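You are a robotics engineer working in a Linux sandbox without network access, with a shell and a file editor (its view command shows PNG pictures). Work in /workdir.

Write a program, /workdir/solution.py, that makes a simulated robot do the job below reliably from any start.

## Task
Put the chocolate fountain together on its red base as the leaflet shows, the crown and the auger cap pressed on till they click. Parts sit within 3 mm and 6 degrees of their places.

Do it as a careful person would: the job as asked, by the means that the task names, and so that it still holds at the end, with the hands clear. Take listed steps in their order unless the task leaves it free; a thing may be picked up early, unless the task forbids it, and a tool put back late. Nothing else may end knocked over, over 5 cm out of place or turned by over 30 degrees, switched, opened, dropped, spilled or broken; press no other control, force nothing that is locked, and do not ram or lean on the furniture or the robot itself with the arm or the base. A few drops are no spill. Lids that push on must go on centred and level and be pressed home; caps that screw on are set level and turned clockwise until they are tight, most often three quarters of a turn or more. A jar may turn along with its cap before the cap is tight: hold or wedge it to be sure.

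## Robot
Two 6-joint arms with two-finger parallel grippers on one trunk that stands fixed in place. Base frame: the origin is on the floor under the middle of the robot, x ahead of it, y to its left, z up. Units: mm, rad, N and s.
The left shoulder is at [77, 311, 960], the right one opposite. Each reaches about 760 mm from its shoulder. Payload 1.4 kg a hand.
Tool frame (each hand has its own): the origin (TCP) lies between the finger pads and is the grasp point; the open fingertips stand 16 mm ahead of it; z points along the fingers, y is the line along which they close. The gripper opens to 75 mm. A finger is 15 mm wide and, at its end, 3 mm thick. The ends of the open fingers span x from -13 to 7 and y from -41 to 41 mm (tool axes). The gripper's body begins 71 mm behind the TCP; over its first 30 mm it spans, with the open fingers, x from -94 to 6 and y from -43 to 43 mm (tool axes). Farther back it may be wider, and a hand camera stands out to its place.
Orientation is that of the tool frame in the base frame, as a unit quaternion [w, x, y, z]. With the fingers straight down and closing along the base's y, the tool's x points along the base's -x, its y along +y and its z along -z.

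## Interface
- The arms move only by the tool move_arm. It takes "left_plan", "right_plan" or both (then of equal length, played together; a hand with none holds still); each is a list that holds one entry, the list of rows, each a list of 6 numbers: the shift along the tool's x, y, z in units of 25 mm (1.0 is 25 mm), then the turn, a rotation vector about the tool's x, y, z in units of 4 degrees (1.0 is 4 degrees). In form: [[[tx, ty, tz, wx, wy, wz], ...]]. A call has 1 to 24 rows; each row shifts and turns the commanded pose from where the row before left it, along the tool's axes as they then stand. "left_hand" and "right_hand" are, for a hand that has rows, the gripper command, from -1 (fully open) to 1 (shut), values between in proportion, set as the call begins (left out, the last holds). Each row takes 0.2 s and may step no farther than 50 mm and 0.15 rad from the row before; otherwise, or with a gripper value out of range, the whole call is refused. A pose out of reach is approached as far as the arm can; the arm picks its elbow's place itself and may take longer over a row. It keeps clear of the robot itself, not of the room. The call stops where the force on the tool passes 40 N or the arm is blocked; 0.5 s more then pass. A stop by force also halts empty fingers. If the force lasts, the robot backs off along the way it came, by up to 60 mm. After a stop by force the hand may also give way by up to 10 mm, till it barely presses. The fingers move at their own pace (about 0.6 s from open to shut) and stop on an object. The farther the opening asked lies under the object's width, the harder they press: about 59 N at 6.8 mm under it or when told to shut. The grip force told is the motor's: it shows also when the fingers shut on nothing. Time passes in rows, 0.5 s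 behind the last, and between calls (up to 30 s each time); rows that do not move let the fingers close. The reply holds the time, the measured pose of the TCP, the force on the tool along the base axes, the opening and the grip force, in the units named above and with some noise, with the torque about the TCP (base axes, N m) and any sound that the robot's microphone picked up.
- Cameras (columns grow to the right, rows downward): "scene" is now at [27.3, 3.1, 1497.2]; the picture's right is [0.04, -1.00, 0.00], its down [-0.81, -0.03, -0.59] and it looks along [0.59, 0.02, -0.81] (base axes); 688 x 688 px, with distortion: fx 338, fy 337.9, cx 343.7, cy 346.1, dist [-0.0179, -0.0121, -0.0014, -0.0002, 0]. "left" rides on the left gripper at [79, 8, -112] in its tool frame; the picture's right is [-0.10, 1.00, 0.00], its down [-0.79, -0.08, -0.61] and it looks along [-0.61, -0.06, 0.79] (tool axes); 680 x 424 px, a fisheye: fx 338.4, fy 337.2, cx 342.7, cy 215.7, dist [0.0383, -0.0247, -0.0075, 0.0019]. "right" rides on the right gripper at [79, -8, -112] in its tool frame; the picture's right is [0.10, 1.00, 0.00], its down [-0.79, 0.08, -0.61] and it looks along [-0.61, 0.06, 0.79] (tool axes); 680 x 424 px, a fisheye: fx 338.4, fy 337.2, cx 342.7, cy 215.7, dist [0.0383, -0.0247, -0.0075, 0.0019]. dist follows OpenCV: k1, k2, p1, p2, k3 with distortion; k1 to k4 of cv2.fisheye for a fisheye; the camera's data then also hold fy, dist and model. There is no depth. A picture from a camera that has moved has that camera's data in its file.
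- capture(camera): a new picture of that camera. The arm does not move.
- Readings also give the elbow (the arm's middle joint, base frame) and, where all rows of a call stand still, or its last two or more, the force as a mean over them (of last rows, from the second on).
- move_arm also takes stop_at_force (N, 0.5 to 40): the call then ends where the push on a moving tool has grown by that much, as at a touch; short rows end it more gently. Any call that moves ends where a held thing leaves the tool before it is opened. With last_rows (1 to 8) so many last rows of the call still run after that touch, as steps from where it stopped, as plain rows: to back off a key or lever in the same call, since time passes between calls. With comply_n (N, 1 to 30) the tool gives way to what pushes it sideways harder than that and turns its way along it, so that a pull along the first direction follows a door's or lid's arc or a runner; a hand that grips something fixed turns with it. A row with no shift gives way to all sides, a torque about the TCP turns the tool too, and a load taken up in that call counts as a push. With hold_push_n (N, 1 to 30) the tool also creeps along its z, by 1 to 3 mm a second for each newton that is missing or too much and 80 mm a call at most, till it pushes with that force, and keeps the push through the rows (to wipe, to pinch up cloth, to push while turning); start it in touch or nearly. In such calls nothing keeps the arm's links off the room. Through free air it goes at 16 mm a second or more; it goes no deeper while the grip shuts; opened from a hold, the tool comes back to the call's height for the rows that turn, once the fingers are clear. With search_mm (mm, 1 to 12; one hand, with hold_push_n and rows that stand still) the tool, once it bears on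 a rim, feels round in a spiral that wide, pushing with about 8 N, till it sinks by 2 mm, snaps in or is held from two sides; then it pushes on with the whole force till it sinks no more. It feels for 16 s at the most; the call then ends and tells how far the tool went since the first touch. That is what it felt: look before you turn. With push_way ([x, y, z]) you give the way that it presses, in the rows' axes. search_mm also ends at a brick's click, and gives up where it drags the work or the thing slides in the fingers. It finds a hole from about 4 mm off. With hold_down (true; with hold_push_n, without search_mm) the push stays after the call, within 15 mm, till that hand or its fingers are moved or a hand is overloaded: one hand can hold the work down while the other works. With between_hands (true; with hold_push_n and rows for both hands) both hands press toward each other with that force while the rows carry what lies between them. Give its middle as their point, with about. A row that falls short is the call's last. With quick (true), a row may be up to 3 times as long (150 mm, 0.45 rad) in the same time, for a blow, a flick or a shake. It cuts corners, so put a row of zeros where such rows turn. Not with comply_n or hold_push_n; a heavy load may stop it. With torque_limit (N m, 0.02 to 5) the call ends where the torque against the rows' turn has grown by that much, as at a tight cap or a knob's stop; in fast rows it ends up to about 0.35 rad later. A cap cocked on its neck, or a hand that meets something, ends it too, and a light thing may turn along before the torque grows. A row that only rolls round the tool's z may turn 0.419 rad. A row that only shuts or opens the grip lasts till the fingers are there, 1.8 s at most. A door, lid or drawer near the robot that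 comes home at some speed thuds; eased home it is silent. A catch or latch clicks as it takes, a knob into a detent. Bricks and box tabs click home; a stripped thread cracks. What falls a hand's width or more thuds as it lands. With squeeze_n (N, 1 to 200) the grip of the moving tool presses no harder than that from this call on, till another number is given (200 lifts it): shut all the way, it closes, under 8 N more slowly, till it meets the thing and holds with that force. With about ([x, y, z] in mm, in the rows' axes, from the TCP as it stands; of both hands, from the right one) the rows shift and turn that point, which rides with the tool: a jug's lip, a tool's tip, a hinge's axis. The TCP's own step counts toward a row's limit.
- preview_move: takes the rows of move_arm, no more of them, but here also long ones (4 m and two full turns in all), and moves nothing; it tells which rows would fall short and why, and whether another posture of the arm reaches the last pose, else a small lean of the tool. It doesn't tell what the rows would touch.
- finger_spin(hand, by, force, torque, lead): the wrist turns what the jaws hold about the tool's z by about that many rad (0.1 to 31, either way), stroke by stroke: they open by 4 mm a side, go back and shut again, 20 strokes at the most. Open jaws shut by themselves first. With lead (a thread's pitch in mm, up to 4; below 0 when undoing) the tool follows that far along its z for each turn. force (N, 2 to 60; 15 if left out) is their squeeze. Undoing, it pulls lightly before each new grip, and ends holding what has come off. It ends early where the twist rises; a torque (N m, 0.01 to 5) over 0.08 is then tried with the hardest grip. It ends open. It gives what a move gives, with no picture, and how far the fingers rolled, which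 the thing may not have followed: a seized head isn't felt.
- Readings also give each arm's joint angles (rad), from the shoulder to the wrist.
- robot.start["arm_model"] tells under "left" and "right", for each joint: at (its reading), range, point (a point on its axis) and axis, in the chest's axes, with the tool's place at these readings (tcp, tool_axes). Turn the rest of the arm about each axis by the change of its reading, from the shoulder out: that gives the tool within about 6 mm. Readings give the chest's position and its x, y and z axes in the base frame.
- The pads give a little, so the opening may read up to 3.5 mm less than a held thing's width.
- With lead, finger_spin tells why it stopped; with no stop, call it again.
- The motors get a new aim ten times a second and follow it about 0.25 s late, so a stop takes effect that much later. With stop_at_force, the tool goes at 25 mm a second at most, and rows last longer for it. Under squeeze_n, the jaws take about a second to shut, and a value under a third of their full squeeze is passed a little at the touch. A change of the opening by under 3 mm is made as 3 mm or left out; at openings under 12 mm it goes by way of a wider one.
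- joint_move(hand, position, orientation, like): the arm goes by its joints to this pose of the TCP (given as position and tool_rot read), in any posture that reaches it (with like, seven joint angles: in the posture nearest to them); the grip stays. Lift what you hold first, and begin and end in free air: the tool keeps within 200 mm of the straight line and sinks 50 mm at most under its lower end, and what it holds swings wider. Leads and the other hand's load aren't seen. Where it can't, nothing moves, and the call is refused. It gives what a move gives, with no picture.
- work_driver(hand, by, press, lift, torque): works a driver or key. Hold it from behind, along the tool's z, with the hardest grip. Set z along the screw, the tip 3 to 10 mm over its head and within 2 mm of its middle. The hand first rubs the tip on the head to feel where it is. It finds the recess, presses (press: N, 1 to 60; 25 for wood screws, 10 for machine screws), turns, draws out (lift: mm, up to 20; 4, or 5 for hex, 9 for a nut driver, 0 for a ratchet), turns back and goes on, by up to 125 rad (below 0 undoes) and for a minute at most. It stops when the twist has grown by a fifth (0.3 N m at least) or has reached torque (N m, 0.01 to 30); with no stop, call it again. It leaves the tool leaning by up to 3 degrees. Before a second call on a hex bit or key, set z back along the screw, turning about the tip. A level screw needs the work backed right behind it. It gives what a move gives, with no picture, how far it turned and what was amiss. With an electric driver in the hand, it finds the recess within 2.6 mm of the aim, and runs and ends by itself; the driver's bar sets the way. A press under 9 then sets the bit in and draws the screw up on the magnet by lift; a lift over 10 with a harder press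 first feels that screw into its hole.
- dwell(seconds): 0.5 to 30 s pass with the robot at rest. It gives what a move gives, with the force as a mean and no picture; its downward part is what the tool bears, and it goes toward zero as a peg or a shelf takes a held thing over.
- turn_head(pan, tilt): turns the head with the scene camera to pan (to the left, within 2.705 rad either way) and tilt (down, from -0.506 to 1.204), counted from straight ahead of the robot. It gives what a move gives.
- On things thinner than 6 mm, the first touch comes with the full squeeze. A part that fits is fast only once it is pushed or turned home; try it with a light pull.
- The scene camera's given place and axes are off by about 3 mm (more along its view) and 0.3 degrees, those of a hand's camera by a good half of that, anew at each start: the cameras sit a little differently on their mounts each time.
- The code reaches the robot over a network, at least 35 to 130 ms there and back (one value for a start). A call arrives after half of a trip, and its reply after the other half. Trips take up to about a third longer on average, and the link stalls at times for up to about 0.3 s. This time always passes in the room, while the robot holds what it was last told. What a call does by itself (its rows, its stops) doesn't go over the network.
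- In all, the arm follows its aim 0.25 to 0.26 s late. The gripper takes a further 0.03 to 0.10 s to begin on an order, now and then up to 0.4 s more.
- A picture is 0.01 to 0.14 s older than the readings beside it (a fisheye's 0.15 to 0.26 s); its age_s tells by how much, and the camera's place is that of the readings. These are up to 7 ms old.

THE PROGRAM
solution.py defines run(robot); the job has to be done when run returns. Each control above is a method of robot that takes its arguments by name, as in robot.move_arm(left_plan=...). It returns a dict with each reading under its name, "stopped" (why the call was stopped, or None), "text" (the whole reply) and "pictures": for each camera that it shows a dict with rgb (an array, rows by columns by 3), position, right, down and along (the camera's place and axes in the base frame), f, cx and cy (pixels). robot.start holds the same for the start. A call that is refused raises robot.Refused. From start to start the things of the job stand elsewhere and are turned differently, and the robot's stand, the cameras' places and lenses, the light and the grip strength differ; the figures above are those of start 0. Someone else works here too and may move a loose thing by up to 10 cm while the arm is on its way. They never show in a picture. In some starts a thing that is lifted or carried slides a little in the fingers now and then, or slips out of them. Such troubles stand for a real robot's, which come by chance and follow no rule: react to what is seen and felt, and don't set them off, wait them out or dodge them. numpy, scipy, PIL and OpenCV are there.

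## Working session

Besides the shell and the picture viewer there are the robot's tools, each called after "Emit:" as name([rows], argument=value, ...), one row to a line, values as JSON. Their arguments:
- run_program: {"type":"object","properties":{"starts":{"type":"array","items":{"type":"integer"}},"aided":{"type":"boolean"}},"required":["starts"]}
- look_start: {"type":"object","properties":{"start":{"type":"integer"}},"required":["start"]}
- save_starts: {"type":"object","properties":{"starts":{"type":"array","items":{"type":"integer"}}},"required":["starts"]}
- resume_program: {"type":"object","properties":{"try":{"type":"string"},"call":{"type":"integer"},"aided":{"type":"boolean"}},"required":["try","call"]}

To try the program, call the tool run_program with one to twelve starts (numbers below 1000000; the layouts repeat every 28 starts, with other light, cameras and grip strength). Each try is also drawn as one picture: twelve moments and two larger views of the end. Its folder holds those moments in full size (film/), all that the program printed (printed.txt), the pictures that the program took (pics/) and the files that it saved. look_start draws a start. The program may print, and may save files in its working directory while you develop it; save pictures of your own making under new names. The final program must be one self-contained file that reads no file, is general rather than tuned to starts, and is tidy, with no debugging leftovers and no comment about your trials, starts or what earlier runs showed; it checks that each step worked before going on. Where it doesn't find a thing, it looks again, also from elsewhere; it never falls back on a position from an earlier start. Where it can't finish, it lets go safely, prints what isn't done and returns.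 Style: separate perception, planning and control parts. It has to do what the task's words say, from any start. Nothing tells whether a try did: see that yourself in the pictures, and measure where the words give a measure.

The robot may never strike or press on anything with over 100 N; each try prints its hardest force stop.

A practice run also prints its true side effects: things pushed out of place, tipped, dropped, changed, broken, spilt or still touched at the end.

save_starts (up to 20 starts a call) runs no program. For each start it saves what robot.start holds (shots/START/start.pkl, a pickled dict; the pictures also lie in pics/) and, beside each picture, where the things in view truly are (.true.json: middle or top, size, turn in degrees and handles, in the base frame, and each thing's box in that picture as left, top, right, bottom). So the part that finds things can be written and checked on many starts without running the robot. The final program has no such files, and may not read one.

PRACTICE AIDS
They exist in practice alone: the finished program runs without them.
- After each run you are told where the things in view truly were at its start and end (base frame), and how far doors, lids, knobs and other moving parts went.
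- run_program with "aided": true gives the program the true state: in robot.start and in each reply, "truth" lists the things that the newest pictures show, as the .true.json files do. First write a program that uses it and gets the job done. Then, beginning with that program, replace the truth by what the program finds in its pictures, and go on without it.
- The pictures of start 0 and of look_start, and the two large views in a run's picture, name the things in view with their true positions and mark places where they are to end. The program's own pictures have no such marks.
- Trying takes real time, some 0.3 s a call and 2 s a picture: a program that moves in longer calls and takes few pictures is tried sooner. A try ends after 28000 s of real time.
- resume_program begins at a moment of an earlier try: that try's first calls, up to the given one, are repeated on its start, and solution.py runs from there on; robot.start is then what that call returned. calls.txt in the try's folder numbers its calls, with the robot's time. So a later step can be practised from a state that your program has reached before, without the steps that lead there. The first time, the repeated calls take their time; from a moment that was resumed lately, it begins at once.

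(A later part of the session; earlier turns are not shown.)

Emit:
run_program(starts=[49,39,46,41,50,52,54,30,33,34,35,36])

```text
start 49: the program ran to its end; ended at 934 s after 676 calls; force stops 0; side effects: pump barrel tipped; pump barrel was pushed out of place; picture: runs/015_start49/film.png
truly, at the start (base frame, mm): fountain base middle [398.0, 39.0, 772.0], turned -86.0 degrees; fountain basin middle [430.0, 229.0, 745.0], turned -92.0 degrees; fountain auger middle [527.0, -222.0, 819.0], turned -94.0 degrees; fountain tower middle [416.0, -241.0, 797.0], turned 100.0 degrees; large tier middle [236.0, 188.0, 743.0], turned -174.0 degrees; tier spacer middle [227.0, 300.0, 738.0], turned 140.0 degrees; medium tier middle [382.0, -143.0, 743.0], turned -162.0 degrees; tier spacer middle [260.0, -49.0, 738.0], turned 107.0 degrees; small tier middle [254.0, -254.0, 743.0], turned 15.0 degrees; fountain crown middle [275.0, 44.0, 742.0], turned 79.0 degrees; auger cap middle [230.0, -184.0, 742.0], turned 9.0 degrees; peg stand middle [527.0, -222.0, 741.0], turned -94.0 degrees; green tea towel middle [327.0, -458.0, 747.0], its own corners [[306.0, -369.0, 731.0], [265.0, -425.0, 731.0], [400.0, -537.0, 731.0], [425.0, -411.0, 732.0]], 27% lying open; orange napkin middle [550.0, -431.0, 748.0], its own corners [[585.0, -424.0, 731.0], [628.0, -464.0, 738.0], [615.0, -472.0, 734.0], [469.0, -329.0, 731.0]], 23% lying open; leaflet middle [639.0, 37.0, 863.0], turned -89.0 degrees; pump plunger middle [360.0, 363.0, 774.0], turned -90.0 degrees
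truly, at the end (base frame, mm): fountain base middle [398.0, 39.0, 772.0], turned -86.0 degrees; fountain basin middle [399.0, 39.0, 803.0], turned -87.0 degrees; fountain auger middle [400.0, 39.0, 881.0], turned -82.0 degrees; fountain tower middle [399.0, 39.0, 869.0], turned 115.0 degrees; large tier middle [398.0, 39.0, 849.0], turned 145.0 degrees; medium tier middle [399.0, 39.0, 880.0], turned -173.0 degrees; small tier middle [399.0, 39.0, 911.0], turned 45.0 degrees; fountain crown middle [399.0, 39.0, 938.0], turned 25.0 degrees; auger cap middle [402.0, 38.0, 961.0], turned 51.0 degrees; pump spring middle [250.0, 383.0, 768.0], turned -90.0 degrees; green tea towel middle [327.0, -458.0, 747.0], its own corners [[306.0, -369.0, 731.0], [265.0, -425.0, 731.0], [400.0, -537.0, 731.0], [425.0, -411.0, 732.0]], 27% lying open; pump plunger middle [360.0, 363.0, 774.0], turned -90.0 degrees; valve ball middle [250.0, 443.0, 749.0], turned -90.0 degrees; sauce crock middle [360.0, 573.0, 782.0], turned -90.0 degrees; spout head middle [388.0, 447.0, 747.0], turned -90.0 degrees; small parts board middle [250.0, 413.0, 742.0], turned -90.0 degrees
The fountain is together.
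wall 921 cpu 98

start 39: the program ran to its end; ended at 916 s after 676 calls; force stops 0; side effects: none; picture: runs/015_start39/film.png
truly, at the start (base frame, mm): fountain base middle [530.0, -15.0, 772.0], turned -87.0 degrees; fountain basin middle [533.0, 173.0, 745.0], turned -89.0 degrees; fountain auger middle [564.0, -279.0, 819.0], turned -95.0 degrees; fountain tower middle [489.0, -290.0, 797.0], turned 48.0 degrees; large tier middle [365.0, 183.0, 743.0], turned -103.0 degrees; tier spacer middle [334.0, 43.0, 738.0], turned -5.0 degrees; medium tier middle [491.0, -171.0, 743.0], turned -79.0 degrees; tier spacer middle [313.0, -67.0, 738.0], turned -132.0 degrees; small tier middle [345.0, -304.0, 743.0], turned 41.0 degrees; fountain crown middle [384.0, -187.0, 742.0], turned 124.0 degrees; auger cap middle [653.0, -261.0, 742.0], turned 94.0 degrees; peg stand middle [564.0, -279.0, 741.0], turned -95.0 degrees; green tea towel middle [427.0, -508.0, 747.0], its own corners [[406.0, -419.0, 731.0], [365.0, -475.0, 731.0], [500.0, -587.0, 731.0], [525.0, -461.0, 732.0]], 27% lying open; pump spring middle [350.0, 333.0, 768.0], turned -90.0 degrees; pump plunger middle [460.0, 313.0, 774.0], turned -90.0 degrees; orange napkin middle [650.0, -481.0, 748.0], its own corners [[685.0, -474.0, 731.0], [728.0, -514.0, 738.0], [715.0, -522.0, 734.0], [569.0, -379.0, 731.0]], 23% lying open
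truly, at the end (base frame, mm): fountain base middle [530.0, -15.0, 772.0], turned -87.0 degrees; fountain basin middle [531.0, -15.0, 803.0], turned -105.0 degrees; fountain auger middle [531.0, -15.0, 881.0], turned -58.0 degrees; fountain tower middle [531.0, -15.0, 869.0], turned 99.0 degrees; large tier middle [532.0, -15.0, 849.0], turned -103.0 degrees; medium tier middle [532.0, -16.0, 880.0], turned -103.0 degrees; small tier middle [531.0, -15.0, 912.0], turned 59.0 degrees; fountain crown middle [531.0, -15.0, 938.0], turned 128.0 degrees; auger cap middle [531.0, -15.0, 961.0], turned -48.0 degrees; valve ball middle [350.0, 393.0, 749.0], turned -90.0 degrees; pump spring middle [350.0, 333.0, 768.0], turned -90.0 degrees; sauce crock middle [460.0, 523.0, 782.0], turned -90.0 degrees; green tea towel middle [427.0, -508.0, 747.0], its own corners [[406.0, -419.0, 731.0], [365.0, -475.0, 731.0], [500.0, -587.0, 731.0], [525.0, -461.0, 732.0]], 27% lying open; small parts board middle [350.0, 363.0, 742.0], turned -90.0 degrees; pump plunger middle [460.0, 313.0, 774.0], turned -90.0 degrees; spout head middle [488.0, 397.0, 747.0], turned -90.0 degrees
Trouble: the tower has slid in the fingers
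The fountain is together.
wall 907 cpu 77

start 46: the program ran to its end; ended at 822 s after 590 calls; force stops 0; side effects: none; picture: runs/015_start46/film.png
truly, at the start (base frame, mm): fountain base middle [440.0, 64.0, 772.0], turned -90.0 degrees; fountain basin middle [490.0, 245.0, 745.0], turned -91.0 degrees; fountain auger middle [521.0, -66.0, 819.0], turned -62.0 degrees; fountain tower middle [462.0, -183.0, 797.0], turned 72.0 degrees; large tier middle [322.0, 305.0, 743.0], turned -165.0 degrees; tier spacer middle [294.0, 111.0, 738.0], turned 59.0 degrees; medium tier middle [415.0, -89.0, 743.0], turned -98.0 degrees; tier spacer middle [292.0, 4.0, 738.0], turned -89.0 degrees; small tier middle [282.0, -177.0, 743.0], turned 143.0 degrees; fountain crown middle [274.0, -74.0, 742.0], turned -66.0 degrees; auger cap middle [549.0, 31.0, 742.0], turned -55.0 degrees; pump plunger middle [410.0, 413.0, 774.0], turned -90.0 degrees; peg stand middle [521.0, -66.0, 741.0], turned -62.0 degrees; pump spring middle [300.0, 433.0, 768.0], turned -90.0 degrees; pump barrel middle [500.0, 413.0, 794.0], turned -90.0 degrees; small parts board middle [300.0, 463.0, 742.0], turned -90.0 degrees
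truly, at the end (base frame, mm): fountain base middle [440.0, 64.0, 772.0], turned -90.0 degrees; fountain basin middle [441.0, 64.0, 803.0], turned -145.0 degrees; fountain auger middle [440.0, 64.0, 881.0], turned -61.0 degrees; fountain tower middle [441.0, 64.0, 869.0], turned 85.0 degrees; large tier middle [441.0, 65.0, 849.0], turned -164.0 degrees; medium tier middle [441.0, 64.0, 880.0], turned -121.0 degrees; small tier middle [441.0, 64.0, 911.0], turned 173.0 degrees; fountain crown middle [441.0, 64.0, 938.0], turned -23.0 degrees; auger cap middle [549.0, 31.0, 742.0], turned -55.0 degrees; pump spring middle [300.0, 433.0, 768.0], turned -90.0 degrees; valve ball middle [300.0, 493.0, 749.0], turned -90.0 degrees; pump plunger middle [410.0, 413.0, 774.0], turned -90.0 degrees; green tea towel middle [377.0, -408.0, 747.0], its own corners [[356.0, -319.0, 731.0], [315.0, -375.0, 731.0], [450.0, -487.0, 731.0], [475.0, -361.0, 732.0]], 27% lying open; small parts board middle [300.0, 463.0, 742.0], turned -90.0 degrees; pump barrel middle [500.0, 413.0, 794.0], turned -90.0 degrees; spout head middle [438.0, 498.0, 747.0], turned -90.0 degrees
Trouble: the cap is out of reach
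Trouble: the cap is out of reach
Trouble: the cap is out of reach
Trouble: the cap is out of reach
Trouble: the cap is out of reach
Trouble: the cap is out of reach
Trouble: the cap is out of reach
Trouble: the cap is out of reach
Trouble: the cap is out of reach
Not mounted: cap
wall 878 cpu 87

start 41: the program ran to its end; ended at 847 s after 602 calls; force stops 0; side effects: none; picture: runs/015_start41/film.png
truly, at the start (base frame, mm): fountain base middle [446.0, 32.0, 772.0], turned -87.0 degrees; fountain basin middle [479.0, 234.0, 745.0], turned -88.0 degrees; fountain auger middle [492.0, -240.0, 819.0], turned -95.0 degrees; fountain tower middle [519.0, -100.0, 797.0], turned 104.0 degrees; large tier middle [312.0, 228.0, 743.0], turned -90.0 degrees; tier spacer middle [311.0, 2.0, 738.0], turned -110.0 degrees; medium tier middle [415.0, -135.0, 743.0], turned -100.0 degrees; tier spacer middle [235.0, 48.0, 738.0], turned 80.0 degrees; small tier middle [265.0, -237.0, 743.0], turned 6.0 degrees; fountain crown middle [292.0, -109.0, 742.0], turned 74.0 degrees; auger cap middle [298.0, 74.0, 742.0], turned -54.0 degrees; peg stand middle [492.0, -240.0, 741.0], turned -95.0 degrees; pump spring middle [300.0, 383.0, 768.0], turned -90.0 degrees; pump plunger middle [410.0, 363.0, 774.0], turned -90.0 degrees; pump barrel middle [500.0, 362.0, 794.0], turned -90.0 degrees; small parts board middle [300.0, 413.0, 742.0], turned -90.0 degrees
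truly, at the end (base frame, mm): fountain base middle [446.0, 32.0, 772.0], turned -87.0 degrees; fountain basin middle [446.0, 32.0, 803.0], turned -165.0 degrees; fountain auger middle [446.0, 34.0, 881.0], turned -50.0 degrees; fountain tower middle [446.0, 33.0, 869.0], turned 79.0 degrees; large tier middle [446.0, 33.0, 849.0], turned -97.0 degrees; medium tier middle [446.0, 34.0, 880.0], turned -106.0 degrees; small tier middle [446.0, 33.0, 912.0], turned 90.0 degrees; fountain crown middle [446.0, 33.0, 938.0], turned 92.0 degrees; auger cap middle [447.0, 35.0, 961.0], turned -60.0 degrees; pump spring middle [300.0, 383.0, 768.0], turned -90.0 degrees; valve ball middle [300.0, 443.0, 749.0], turned -90.0 degrees; green tea towel middle [377.0, -458.0, 747.0], its own corners [[356.0, -369.0, 731.0], [315.0, -425.0, 731.0], [450.0, -537.0, 731.0], [475.0, -411.0, 732.0]], 27% lying open; small parts board middle [300.0, 413.0, 742.0], turned -90.0 degrees; pump plunger middle [410.0, 363.0, 774.0], turned -90.0 degrees; sauce crock middle [410.0, 573.0, 782.0], turned -90.0 degrees; spout head middle [438.0, 447.0, 747.0], turned -90.0 degrees
Trouble: the spacer is not where it was
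The fountain is together.
wall 863 cpu 71

start 50: the program ran to its end; ended at 99 s after 35 calls; force stops 0; side effects: none; picture: runs/015_start50/film.png
truly, at the start (base frame, mm): fountain base middle [417.0, 43.0, 772.0], turned -84.0 degrees; fountain basin middle [462.0, 239.0, 745.0], turned -92.0 degrees; fountain auger middle [544.0, -215.0, 819.0], turned -85.0 degrees; fountain tower middle [532.0, -122.0, 797.0], turned 52.0 degrees; large tier middle [276.0, 240.0, 743.0], turned 98.0 degrees; tier spacer middle [277.0, 85.0, 738.0], turned -176.0 degrees; medium tier middle [423.0, -122.0, 743.0], turned 114.0 degrees; tier spacer middle [238.0, -52.0, 738.0], turned -138.0 degrees; small tier middle [400.0, -280.0, 743.0], turned 12.0 degrees; fountain crown middle [281.0, -171.0, 742.0], turned -40.0 degrees; auger cap middle [558.0, 73.0, 742.0], turned 74.0 degrees; peg stand middle [544.0, -215.0, 741.0], turned -85.0 degrees; green tea towel middle [377.0, -458.0, 747.0], its own corners [[356.0, -369.0, 731.0], [315.0, -425.0, 731.0], [450.0, -537.0, 731.0], [475.0, -411.0, 732.0]], 27% lying open; pump spring middle [300.0, 383.0, 768.0], turned -90.0 degrees; pump plunger middle [410.0, 363.0, 774.0], turned -90.0 degrees; orange napkin middle [600.0, -431.0, 748.0], its own corners [[635.0, -424.0, 731.0], [678.0, -464.0, 738.0], [665.0, -472.0, 734.0], [519.0, -329.0, 731.0]], 23% lying open
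truly, at the end (base frame, mm): fountain base middle [417.0, 43.0, 772.0], turned -84.0 degrees; fountain basin middle [462.0, 239.0, 745.0], turned -92.0 degrees; fountain auger middle [544.0, -215.0, 819.0], turned -85.0 degrees; fountain tower middle [532.0, -122.0, 797.0], turned 52.0 degrees; large tier middle [276.0, 240.0, 743.0], turned 98.0 degrees; tier spacer middle [277.0, 85.0, 738.0], turned -176.0 degrees; medium tier middle [423.0, -122.0, 743.0], turned 114.0 degrees; tier spacer middle [238.0, -52.0, 738.0], turned -138.0 degrees; small tier middle [400.0, -280.0, 743.0], turned 12.0 degrees; fountain crown middle [281.0, -171.0, 742.0], turned -40.0 degrees; auger cap middle [558.0, 73.0, 742.0], turned 74.0 degrees; pump spring middle [300.0, 383.0, 768.0], turned -90.0 degrees; valve ball middle [300.0, 443.0, 749.0], turned -90.0 degrees; green tea towel middle [377.0, -458.0, 747.0], its own corners [[356.0, -369.0, 731.0], [315.0, -425.0, 731.0], [450.0, -537.0, 731.0], [475.0, -411.0, 732.0]], 27% lying open; small parts board middle [300.0, 413.0, 742.0], turned -90.0 degrees; pump plunger middle [410.0, 363.0, 774.0], turned -90.0 degrees
Trouble: the basin is out of reach
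Trouble: the basin is out of reach
Trouble: the basin is out of reach
Trouble: the basin is out of reach
Trouble: the basin is out of reach
Trouble: the basin is out of reach
Trouble: the basin is out of reach
Trouble: the basin is out of reach
Trouble: the basin is out of reach
Not mounted: basin, auger, tower, large tier, spacer, medium tier, spacer, small tier, crown, cap
wall 180 cpu 59

start 52: the program ran to its end; ended at 776 s after 580 calls; force stops 0; side effects: none; picture: runs/015_start52/film.png
truly, at the start (base frame, mm): fountain base middle [440.0, -17.0, 772.0], turned -90.0 degrees; fountain basin middle [452.0, 180.0, 745.0], turned -89.0 degrees; fountain auger middle [554.0, -216.0, 819.0], turned -96.0 degrees; fountain tower middle [445.0, -314.0, 797.0], turned -15.0 degrees; large tier middle [276.0, 156.0, 743.0], turned -111.0 degrees; tier spacer middle [327.0, 39.0, 738.0], turned -164.0 degrees; medium tier middle [444.0, -162.0, 743.0], turned -175.0 degrees; tier spacer middle [282.0, -59.0, 738.0], turned -101.0 degrees; small tier middle [357.0, -276.0, 743.0], turned -178.0 degrees; fountain crown middle [293.0, -142.0, 742.0], turned -96.0 degrees; auger cap middle [489.0, -247.0, 742.0], turned 153.0 degrees; green tea towel middle [377.0, -508.0, 747.0], its own corners [[356.0, -419.0, 731.0], [315.0, -475.0, 731.0], [450.0, -587.0, 731.0], [475.0, -461.0, 732.0]], 27% lying open; peg stand middle [554.0, -216.0, 741.0], turned -96.0 degrees; pump spring middle [300.0, 333.0, 768.0], turned -90.0 degrees; pump plunger middle [410.0, 313.0, 774.0], turned -90.0 degrees; small parts board middle [300.0, 363.0, 742.0], turned -90.0 degrees
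truly, at the end (base frame, mm): fountain base middle [440.0, -17.0, 772.0], turned -90.0 degrees; fountain basin middle [441.0, -17.0, 803.0], turned -78.0 degrees; fountain auger middle [442.0, -17.0, 881.0], turned -56.0 degrees; fountain tower middle [441.0, -17.0, 869.0], turned 63.0 degrees; large tier middle [442.0, -17.0, 849.0], turned -135.0 degrees; medium tier middle [442.0, -17.0, 881.0], turned -151.0 degrees; small tier middle [441.0, -18.0, 912.0], turned 171.0 degrees; fountain crown middle [441.0, -17.0, 938.0], turned -78.0 degrees; auger cap middle [443.0, -15.0, 961.0], turned -165.0 degrees; valve ball middle [300.0, 393.0, 749.0], turned -90.0 degrees; pump spring middle [300.0, 333.0, 768.0], turned -90.0 degrees; sauce crock middle [410.0, 523.0, 782.0], turned -90.0 degrees; green tea towel middle [377.0, -508.0, 747.0], its own corners [[356.0, -419.0, 731.0], [315.0, -475.0, 731.0], [450.0, -587.0, 731.0], [475.0, -461.0, 732.0]], 27% lying open; small parts board middle [300.0, 363.0, 742.0], turned -90.0 degrees; pump plunger middle [410.0, 313.0, 774.0], turned -90.0 degrees; spout head middle [438.0, 398.0, 747.0], turned -90.0 degrees
The fountain is together.
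wall 795 cpu 66

start 54: the program ran to its end; ended at 856 s after 634 calls; force stops 0; side effects: none; picture: runs/015_start54/film.png
truly, at the start (base frame, mm): fountain base middle [503.0, -19.0, 772.0], turned 178.0 degrees; fountain basin middle [483.0, 172.0, 745.0], turned -98.0 degrees; fountain auger middle [516.0, -152.0, 819.0], turned -127.0 degrees; fountain tower middle [466.0, -286.0, 797.0], turned 14.0 degrees; large tier middle [301.0, 168.0, 743.0], turned -155.0 degrees; tier spacer middle [287.0, 21.0, 738.0], turned -163.0 degrees; medium tier middle [379.0, -176.0, 743.0], turned -165.0 degrees; tier spacer middle [323.0, -65.0, 738.0], turned -107.0 degrees; small tier middle [368.0, 21.0, 743.0], turned -82.0 degrees; fountain crown middle [372.0, -284.0, 742.0], turned 137.0 degrees; auger cap middle [644.0, -289.0, 742.0], turned 118.0 degrees; peg stand middle [516.0, -152.0, 741.0], turned -127.0 degrees; pump spring middle [350.0, 333.0, 768.0], turned -90.0 degrees; pump plunger middle [460.0, 313.0, 774.0], turned -90.0 degrees; green tea towel middle [427.0, -508.0, 747.0], its own corners [[406.0, -419.0, 731.0], [365.0, -475.0, 731.0], [500.0, -587.0, 731.0], [525.0, -461.0, 732.0]], 27% lying open; small parts board middle [350.0, 363.0, 742.0], turned -90.0 degrees
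truly, at the end (base frame, mm): fountain base middle [503.0, -19.0, 772.0], turned 178.0 degrees; fountain basin middle [504.0, -19.0, 803.0], turned -88.0 degrees; fountain auger middle [503.0, -19.0, 881.0], turned -134.0 degrees; fountain tower middle [505.0, -19.0, 869.0], turned 91.0 degrees; large tier middle [505.0, -19.0, 849.0], turned -168.0 degrees; medium tier middle [505.0, -19.0, 880.0], turned -158.0 degrees; small tier middle [505.0, -19.0, 911.0], turned -71.0 degrees; fountain crown middle [505.0, -19.0, 938.0], turned 149.0 degrees; auger cap middle [503.0, -19.0, 961.0], turned -152.0 degrees; valve ball middle [350.0, 393.0, 749.0], turned -90.0 degrees; pump spring middle [350.0, 333.0, 768.0], turned -90.0 degrees; sauce crock middle [460.0, 523.0, 782.0], turned -90.0 degrees; small parts board middle [350.0, 363.0, 742.0], turned -90.0 degrees; green tea towel middle [427.0, -508.0, 747.0], its own corners [[406.0, -419.0, 731.0], [365.0, -475.0, 731.0], [500.0, -587.0, 731.0], [525.0, -461.0, 732.0]], 27% lying open; pump plunger middle [460.0, 313.0, 774.0], turned -90.0 degrees; spout head middle [488.0, 397.0, 747.0], turned -90.0 degrees
The fountain is together.
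wall 898 cpu 67

start 30: the program ran to its end; ended at 857 s after 638 calls; force stops 0; side effects: none; picture: runs/015_start30/film.png
truly, at the start (base frame, mm): fountain base middle [520.0, 83.0, 772.0], turned -85.0 degrees; fountain basin middle [554.0, 277.0, 745.0], turned -83.0 degrees; fountain auger middle [661.0, -187.0, 819.0], turned -102.0 degrees; fountain tower middle [453.0, -170.0, 797.0], turned 24.0 degrees; large tier middle [353.0, 279.0, 743.0], turned -48.0 degrees; tier spacer middle [355.0, -95.0, 738.0], turned -84.0 degrees; medium tier middle [524.0, -75.0, 743.0], turned -7.0 degrees; tier spacer middle [386.0, 121.0, 738.0], turned -62.0 degrees; small tier middle [346.0, -187.0, 743.0], turned 151.0 degrees; fountain crown middle [424.0, -39.0, 742.0], turned 3.0 degrees; auger cap middle [609.0, -63.0, 742.0], turned 50.0 degrees; green tea towel middle [477.0, -408.0, 747.0], its own corners [[456.0, -319.0, 731.0], [415.0, -375.0, 731.0], [550.0, -487.0, 731.0], [575.0, -361.0, 732.0]], 27% lying open; peg stand middle [661.0, -187.0, 741.0], turned -102.0 degrees; pump spring middle [400.0, 433.0, 768.0], turned -90.0 degrees; pump plunger middle [510.0, 413.0, 774.0], turned -90.0 degrees; small parts board middle [400.0, 463.0, 742.0], turned -90.0 degrees
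truly, at the end (base frame, mm): fountain base middle [520.0, 83.0, 772.0], turned -85.0 degrees; fountain basin middle [521.0, 83.0, 803.0], turned -130.0 degrees; fountain auger middle [520.0, 83.0, 881.0], turned -57.0 degrees; fountain tower middle [520.0, 82.0, 869.0], turned 38.0 degrees; large tier middle [521.0, 83.0, 849.0], turned -52.0 degrees; medium tier middle [521.0, 82.0, 880.0], turned -11.0 degrees; small tier middle [521.0, 82.0, 912.0], turned -138.0 degrees; fountain crown middle [520.0, 82.0, 938.0], turned 34.0 degrees; auger cap middle [520.0, 83.0, 961.0], turned 85.0 degrees; pump spring middle [400.0, 433.0, 768.0], turned -90.0 degrees; valve ball middle [400.0, 493.0, 749.0], turned -90.0 degrees; small parts board middle [400.0, 463.0, 742.0], turned -90.0 degrees; green tea towel middle [477.0, -408.0, 747.0], its own corners [[456.0, -319.0, 731.0], [415.0, -375.0, 731.0], [550.0, -487.0, 731.0], [575.0, -361.0, 732.0]], 27% lying open; pump plunger middle [510.0, 413.0, 774.0], turned -90.0 degrees; sauce crock middle [510.0, 623.0, 782.0], turned -90.0 degrees; pump barrel middle [600.0, 412.0, 794.0], turned -90.0 degrees
Trouble: the medium tier is not where it was
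The fountain is together.
wall 905 cpu 66

start 33: the program ran to its end; ended at 849 s after 609 calls; force stops 0; side effects: none; picture: runs/015_start33/film.png
truly, at the start (base frame, mm): fountain base middle [559.0, 71.0, 772.0], turned 24.0 degrees; fountain basin middle [566.0, 265.0, 745.0], turned -91.0 degrees; fountain auger middle [692.0, -176.0, 819.0], turned -86.0 degrees; fountain tower middle [546.0, -184.0, 797.0], turned -85.0 degrees; large tier middle [387.0, 302.0, 743.0], turned 45.0 degrees; tier spacer middle [356.0, -141.0, 738.0], turned 20.0 degrees; medium tier middle [533.0, -86.0, 743.0], turned -91.0 degrees; tier spacer middle [369.0, 43.0, 738.0], turned 115.0 degrees; small tier middle [457.0, -192.0, 743.0], turned 32.0 degrees; fountain crown middle [389.0, -51.0, 742.0], turned -74.0 degrees; auger cap middle [451.0, -51.0, 742.0], turned 10.0 degrees; green tea towel middle [477.0, -408.0, 747.0], its own corners [[456.0, -319.0, 731.0], [415.0, -375.0, 731.0], [550.0, -487.0, 731.0], [575.0, -361.0, 732.0]], 27% lying open; pump spring middle [400.0, 433.0, 768.0], turned -90.0 degrees; pump plunger middle [510.0, 413.0, 774.0], turned -90.0 degrees; peg stand middle [692.0, -176.0, 741.0], turned -86.0 degrees; small parts board middle [400.0, 463.0, 742.0], turned -90.0 degrees
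truly, at the end (base frame, mm): fountain base middle [559.0, 71.0, 772.0], turned 24.0 degrees; fountain basin middle [560.0, 71.0, 803.0], turned -160.0 degrees; fountain auger middle [561.0, 71.0, 881.0], turned -68.0 degrees; fountain tower middle [561.0, 71.0, 869.0], turned -71.0 degrees; large tier middle [561.0, 71.0, 849.0], turned 34.0 degrees; medium tier middle [561.0, 71.0, 880.0], turned -78.0 degrees; small tier middle [561.0, 70.0, 912.0], turned 27.0 degrees; fountain crown middle [561.0, 71.0, 938.0], turned -72.0 degrees; auger cap middle [564.0, 70.0, 961.0], turned 3.0 degrees; pump spring middle [400.0, 433.0, 768.0], turned -90.0 degrees; valve ball middle [400.0, 493.0, 749.0], turned -90.0 degrees; small parts board middle [400.0, 463.0, 742.0], turned -90.0 degrees; green tea towel middle [477.0, -408.0, 747.0], its own corners [[456.0, -319.0, 731.0], [415.0, -375.0, 731.0], [550.0, -487.0, 731.0], [575.0, -361.0, 732.0]], 27% lying open; pump plunger middle [510.0, 413.0, 774.0], turned -90.0 degrees; sauce crock middle [510.0, 623.0, 782.0], turned -90.0 degrees; pump barrel middle [600.0, 412.0, 794.0], turned -90.0 degrees
Trouble: the basin is not where it was
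The fountain is together.
wall 866 cpu 61

start 34: the program ran to its end; ended at 939 s after 773 calls; force stops 0; side effects: none; picture: runs/015_start34/film.png
truly, at the start (base frame, mm): fountain base middle [577.0, -71.0, 772.0], turned -71.0 degrees; fountain basin middle [583.0, 136.0, 745.0], turned -96.0 degrees; fountain auger middle [651.0, -242.0, 819.0], turned -105.0 degrees; fountain tower middle [353.0, -73.0, 797.0], turned -22.0 degrees; large tier middle [394.0, 126.0, 743.0], turned -30.0 degrees; tier spacer middle [419.0, -1.0, 738.0], turned -168.0 degrees; medium tier middle [501.0, -235.0, 743.0], turned -82.0 degrees; tier spacer middle [369.0, -231.0, 738.0], turned 4.0 degrees; small tier middle [465.0, -336.0, 743.0], turned -87.0 degrees; fountain crown middle [435.0, -107.0, 742.0], turned -79.0 degrees; auger cap middle [564.0, -336.0, 742.0], turned 162.0 degrees; valve ball middle [400.0, 343.0, 749.0], turned -90.0 degrees; pump spring middle [400.0, 283.0, 768.0], turned -90.0 degrees; small parts board middle [400.0, 313.0, 742.0], turned -90.0 degrees; sauce crock middle [510.0, 473.0, 782.0], turned -90.0 degrees; pump plunger middle [510.0, 263.0, 774.0], turned -90.0 degrees
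truly, at the end (base frame, mm): fountain base middle [577.0, -71.0, 772.0], turned -71.0 degrees; fountain basin middle [578.0, -71.0, 803.0], turned -95.0 degrees; fountain auger middle [577.0, -71.0, 881.0], turned -75.0 degrees; fountain tower middle [579.0, -71.0, 869.0], turned -5.0 degrees; large tier middle [578.0, -71.0, 849.0], turned -48.0 degrees; medium tier middle [579.0, -70.0, 880.0], turned -82.0 degrees; small tier middle [579.0, -70.0, 912.0], turned -22.0 degrees; fountain crown middle [579.0, -71.0, 938.0], turned -85.0 degrees; auger cap middle [577.0, -71.0, 961.0], turned -143.0 degrees; valve ball middle [400.0, 343.0, 749.0], turned -90.0 degrees; pump spring middle [400.0, 283.0, 768.0], turned -90.0 degrees; sauce crock middle [510.0, 473.0, 782.0], turned -90.0 degrees; small parts board middle [400.0, 313.0, 742.0], turned -90.0 degrees; green tea towel middle [477.0, -558.0, 747.0], its own corners [[456.0, -469.0, 731.0], [415.0, -525.0, 731.0], [550.0, -637.0, 731.0], [575.0, -511.0, 732.0]], 27% lying open; pump plunger middle [510.0, 263.0, 774.0], turned -90.0 degrees; spout head middle [538.0, 347.0, 747.0], turned -90.0 degrees
Trouble: the basin is not where it was
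Trouble: the medium tier does not sit in its place
The fountain is together.
wall 1047 cpu 74

start 35: the program ran to its end; ended at 845 s after 609 calls; force stops 0; side effects: none; picture: runs/015_start35/film.png
truly, at the start (base frame, mm): fountain base middle [546.0, 128.0, 772.0], turned -94.0 degrees; fountain basin middle [580.0, 318.0, 745.0], turned -90.0 degrees; fountain auger middle [611.0, -127.0, 819.0], turned -76.0 degrees; fountain tower middle [348.0, 14.0, 797.0], turned -24.0 degrees; large tier middle [404.0, 371.0, 743.0], turned 95.0 degrees; tier spacer middle [431.0, 265.0, 738.0], turned -159.0 degrees; medium tier middle [500.0, -35.0, 743.0], turned 113.0 degrees; tier spacer middle [412.0, 140.0, 738.0], turned 84.0 degrees; small tier middle [375.0, -100.0, 743.0], turned 100.0 degrees; fountain crown middle [341.0, 237.0, 742.0], turned -159.0 degrees; auger cap middle [405.0, 3.0, 742.0], turned 90.0 degrees; pump spring middle [400.0, 483.0, 768.0], turned -90.0 degrees; valve ball middle [400.0, 543.0, 749.0], turned -90.0 degrees; small parts board middle [400.0, 513.0, 742.0], turned -90.0 degrees; pump plunger middle [510.0, 463.0, 774.0], turned -90.0 degrees; sauce crock middle [510.0, 673.0, 782.0], turned -90.0 degrees
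truly, at the end (base frame, mm): fountain base middle [547.0, 128.0, 772.0], turned -94.0 degrees; fountain basin middle [547.0, 128.0, 803.0], turned -89.0 degrees; fountain auger middle [547.0, 128.0, 881.0], turned 8.0 degrees; fountain tower middle [547.0, 128.0, 869.0], turned 10.0 degrees; large tier middle [547.0, 128.0, 849.0], turned 23.0 degrees; medium tier middle [548.0, 127.0, 880.0], turned 77.0 degrees; small tier middle [547.0, 128.0, 912.0], turned 112.0 degrees; fountain crown middle [547.0, 128.0, 938.0], turned 111.0 degrees; auger cap middle [547.0, 128.0, 961.0], turned 97.0 degrees; pump spring middle [400.0, 483.0, 768.0], turned -90.0 degrees; valve ball middle [400.0, 543.0, 749.0], turned -90.0 degrees; small parts board middle [400.0, 513.0, 742.0], turned -90.0 degrees; pump plunger middle [510.0, 463.0, 774.0], turned -90.0 degrees; green tea towel middle [477.0, -358.0, 747.0], its own corners [[456.0, -269.0, 731.0], [415.0, -325.0, 731.0], [550.0, -436.0, 731.0], [575.0, -311.0, 732.0]], 27% lying open; pump barrel middle [600.0, 463.0, 794.0], turned -90.0 degrees; spout head middle [538.0, 548.0, 747.0], turned -90.0 degrees
The fountain is together.
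wall 872 cpu 60

start 36: the program ran to its end; ended at 850 s after 638 calls; force stops 0; side effects: none; picture: runs/015_start36/film.png
truly, at the start (base frame, mm): fountain base middle [530.0, 85.0, 772.0], turned -99.0 degrees; fountain basin middle [530.0, 267.0, 745.0], turned -90.0 degrees; fountain auger middle [650.0, -123.0, 819.0], turned -79.0 degrees; fountain tower middle [512.0, -205.0, 797.0], turned -115.0 degrees; large tier middle [350.0, 283.0, 743.0], turned 30.0 degrees; tier spacer middle [387.0, 113.0, 738.0], turned 160.0 degrees; medium tier middle [487.0, -93.0, 743.0], turned -76.0 degrees; tier spacer middle [383.0, 41.0, 738.0], turned 110.0 degrees; small tier middle [336.0, -179.0, 743.0], turned 5.0 degrees; fountain crown middle [334.0, -71.0, 742.0], turned -105.0 degrees; auger cap middle [299.0, 127.0, 742.0], turned 137.0 degrees; pump spring middle [350.0, 433.0, 768.0], turned -90.0 degrees; pump plunger middle [460.0, 413.0, 774.0], turned -90.0 degrees; small parts board middle [350.0, 463.0, 742.0], turned -90.0 degrees; pump barrel middle [550.0, 412.0, 794.0], turned -90.0 degrees; green tea towel middle [427.0, -408.0, 747.0], its own corners [[406.0, -319.0, 731.0], [365.0, -375.0, 731.0], [500.0, -487.0, 731.0], [525.0, -361.0, 732.0]], 27% lying open
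truly, at the end (base frame, mm): fountain base middle [530.0, 85.0, 772.0], turned -99.0 degrees; fountain basin middle [531.0, 85.0, 803.0], turned -108.0 degrees; fountain auger middle [530.0, 85.0, 881.0], turned -38.0 degrees; fountain tower middle [531.0, 85.0, 869.0], turned -104.0 degrees; large tier middle [530.0, 85.0, 849.0], turned 29.0 degrees; medium tier middle [531.0, 85.0, 880.0], turned -83.0 degrees; small tier middle [530.0, 86.0, 912.0], turned 23.0 degrees; fountain crown middle [531.0, 85.0, 938.0], turned -86.0 degrees; auger cap middle [530.0, 85.0, 961.0], turned 124.0 degrees; pump spring middle [350.0, 433.0, 768.0], turned -90.0 degrees; valve ball middle [350.0, 493.0, 749.0], turned -90.0 degrees; small parts board middle [350.0, 463.0, 742.0], turned -90.0 degrees; pump plunger middle [460.0, 413.0, 774.0], turned -90.0 degrees; green tea towel middle [427.0, -408.0, 747.0], its own corners [[406.0, -319.0, 731.0], [365.0, -375.0, 731.0], [500.0, -487.0, 731.0], [525.0, -361.0, 732.0]], 27% lying open; pump barrel middle [550.0, 412.0, 794.0], turned -90.0 degrees; sauce crock middle [460.0, 623.0, 782.0], turned -90.0 degrees
The fountain is together.
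wall 896 cpu 62
```

```bash
cd /workdir; ls; wc -l src/*.py; ls dev; ls -d runs/* 2>/dev/null | tail -15; cat dev/sum.sh
```

```text
build.sh
dev
pics
runs
shots
solution.py
src
start0
   91 src/0_head.py
  256 src/1_models.py
  500 src/2_perception.py
  188 src/3_finding.py
  352 src/4_planning.py
  278 src/5_control.py
  237 src/6_job.py
 1902 total
a.png
b.png
bundle.py
bundle0.pkl
calib0.py
calib1.py
calib2.py
cams0.pkl
cams_006_start0.pkl
cams_006_start13.pkl
e1.py
e2.py
e3.py
errm.py
explore_lib.py
f0.py
kin.py
lib.py
m0.png
m1.png
m2.png
m3.png
m4.png
models.py
o0.txt
o13.txt
obs_006_start0.pkl
obs_006_start13.pkl
ov.py
replay.py
s0.png
s1.png
s2.png
s3.png
s4.png
show.py
sum.sh
t_aug.py
t_clut.py
t_clut2.py
t_col.py
t_crop.py
t_det.py
t_fing.py
t_fing2.py
t_follow.py
t_heldq.py
t_inn.py
t_kin.py
t_lag.py
t_near.py
t_opts.py
t_plan.py
t_prof.py
t_q.py
t_rows.py
t_slide.py
t_stiff.py
t_tight.py
t_track.py
vis.py
wrap.py
z0.png
z4.png
runs/014_start45
runs/014_start48
runs/014_start49
runs/015_start30
runs/015_start33
runs/015_start34
runs/015_start35
runs/015_start36
runs/015_start39
runs/015_start41
runs/015_start46
runs/015_start49
runs/015_start50
runs/015_start52
runs/015_start54
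#!/bin/bash
# sum.sh run-prefix : the key lines of each try
for d in /workdir/runs/$1*; do echo "== $(basename $d)"; grep -E "TROUBLE|NOT |RELAY|!!|Traceback|Error|sunk False|FOUND" $d/trace.txt | tail -n +2 | grep -v "heard: snap'\]\|FOUND stn [-0-9,]*$\|TROUBLE in send" | sed 's/TROUBLE in/T:/; s/move_arm stopped in//' | awk '!s[substr($0,index($0," "))]++' | cut -c1-${2:-100}; done
```

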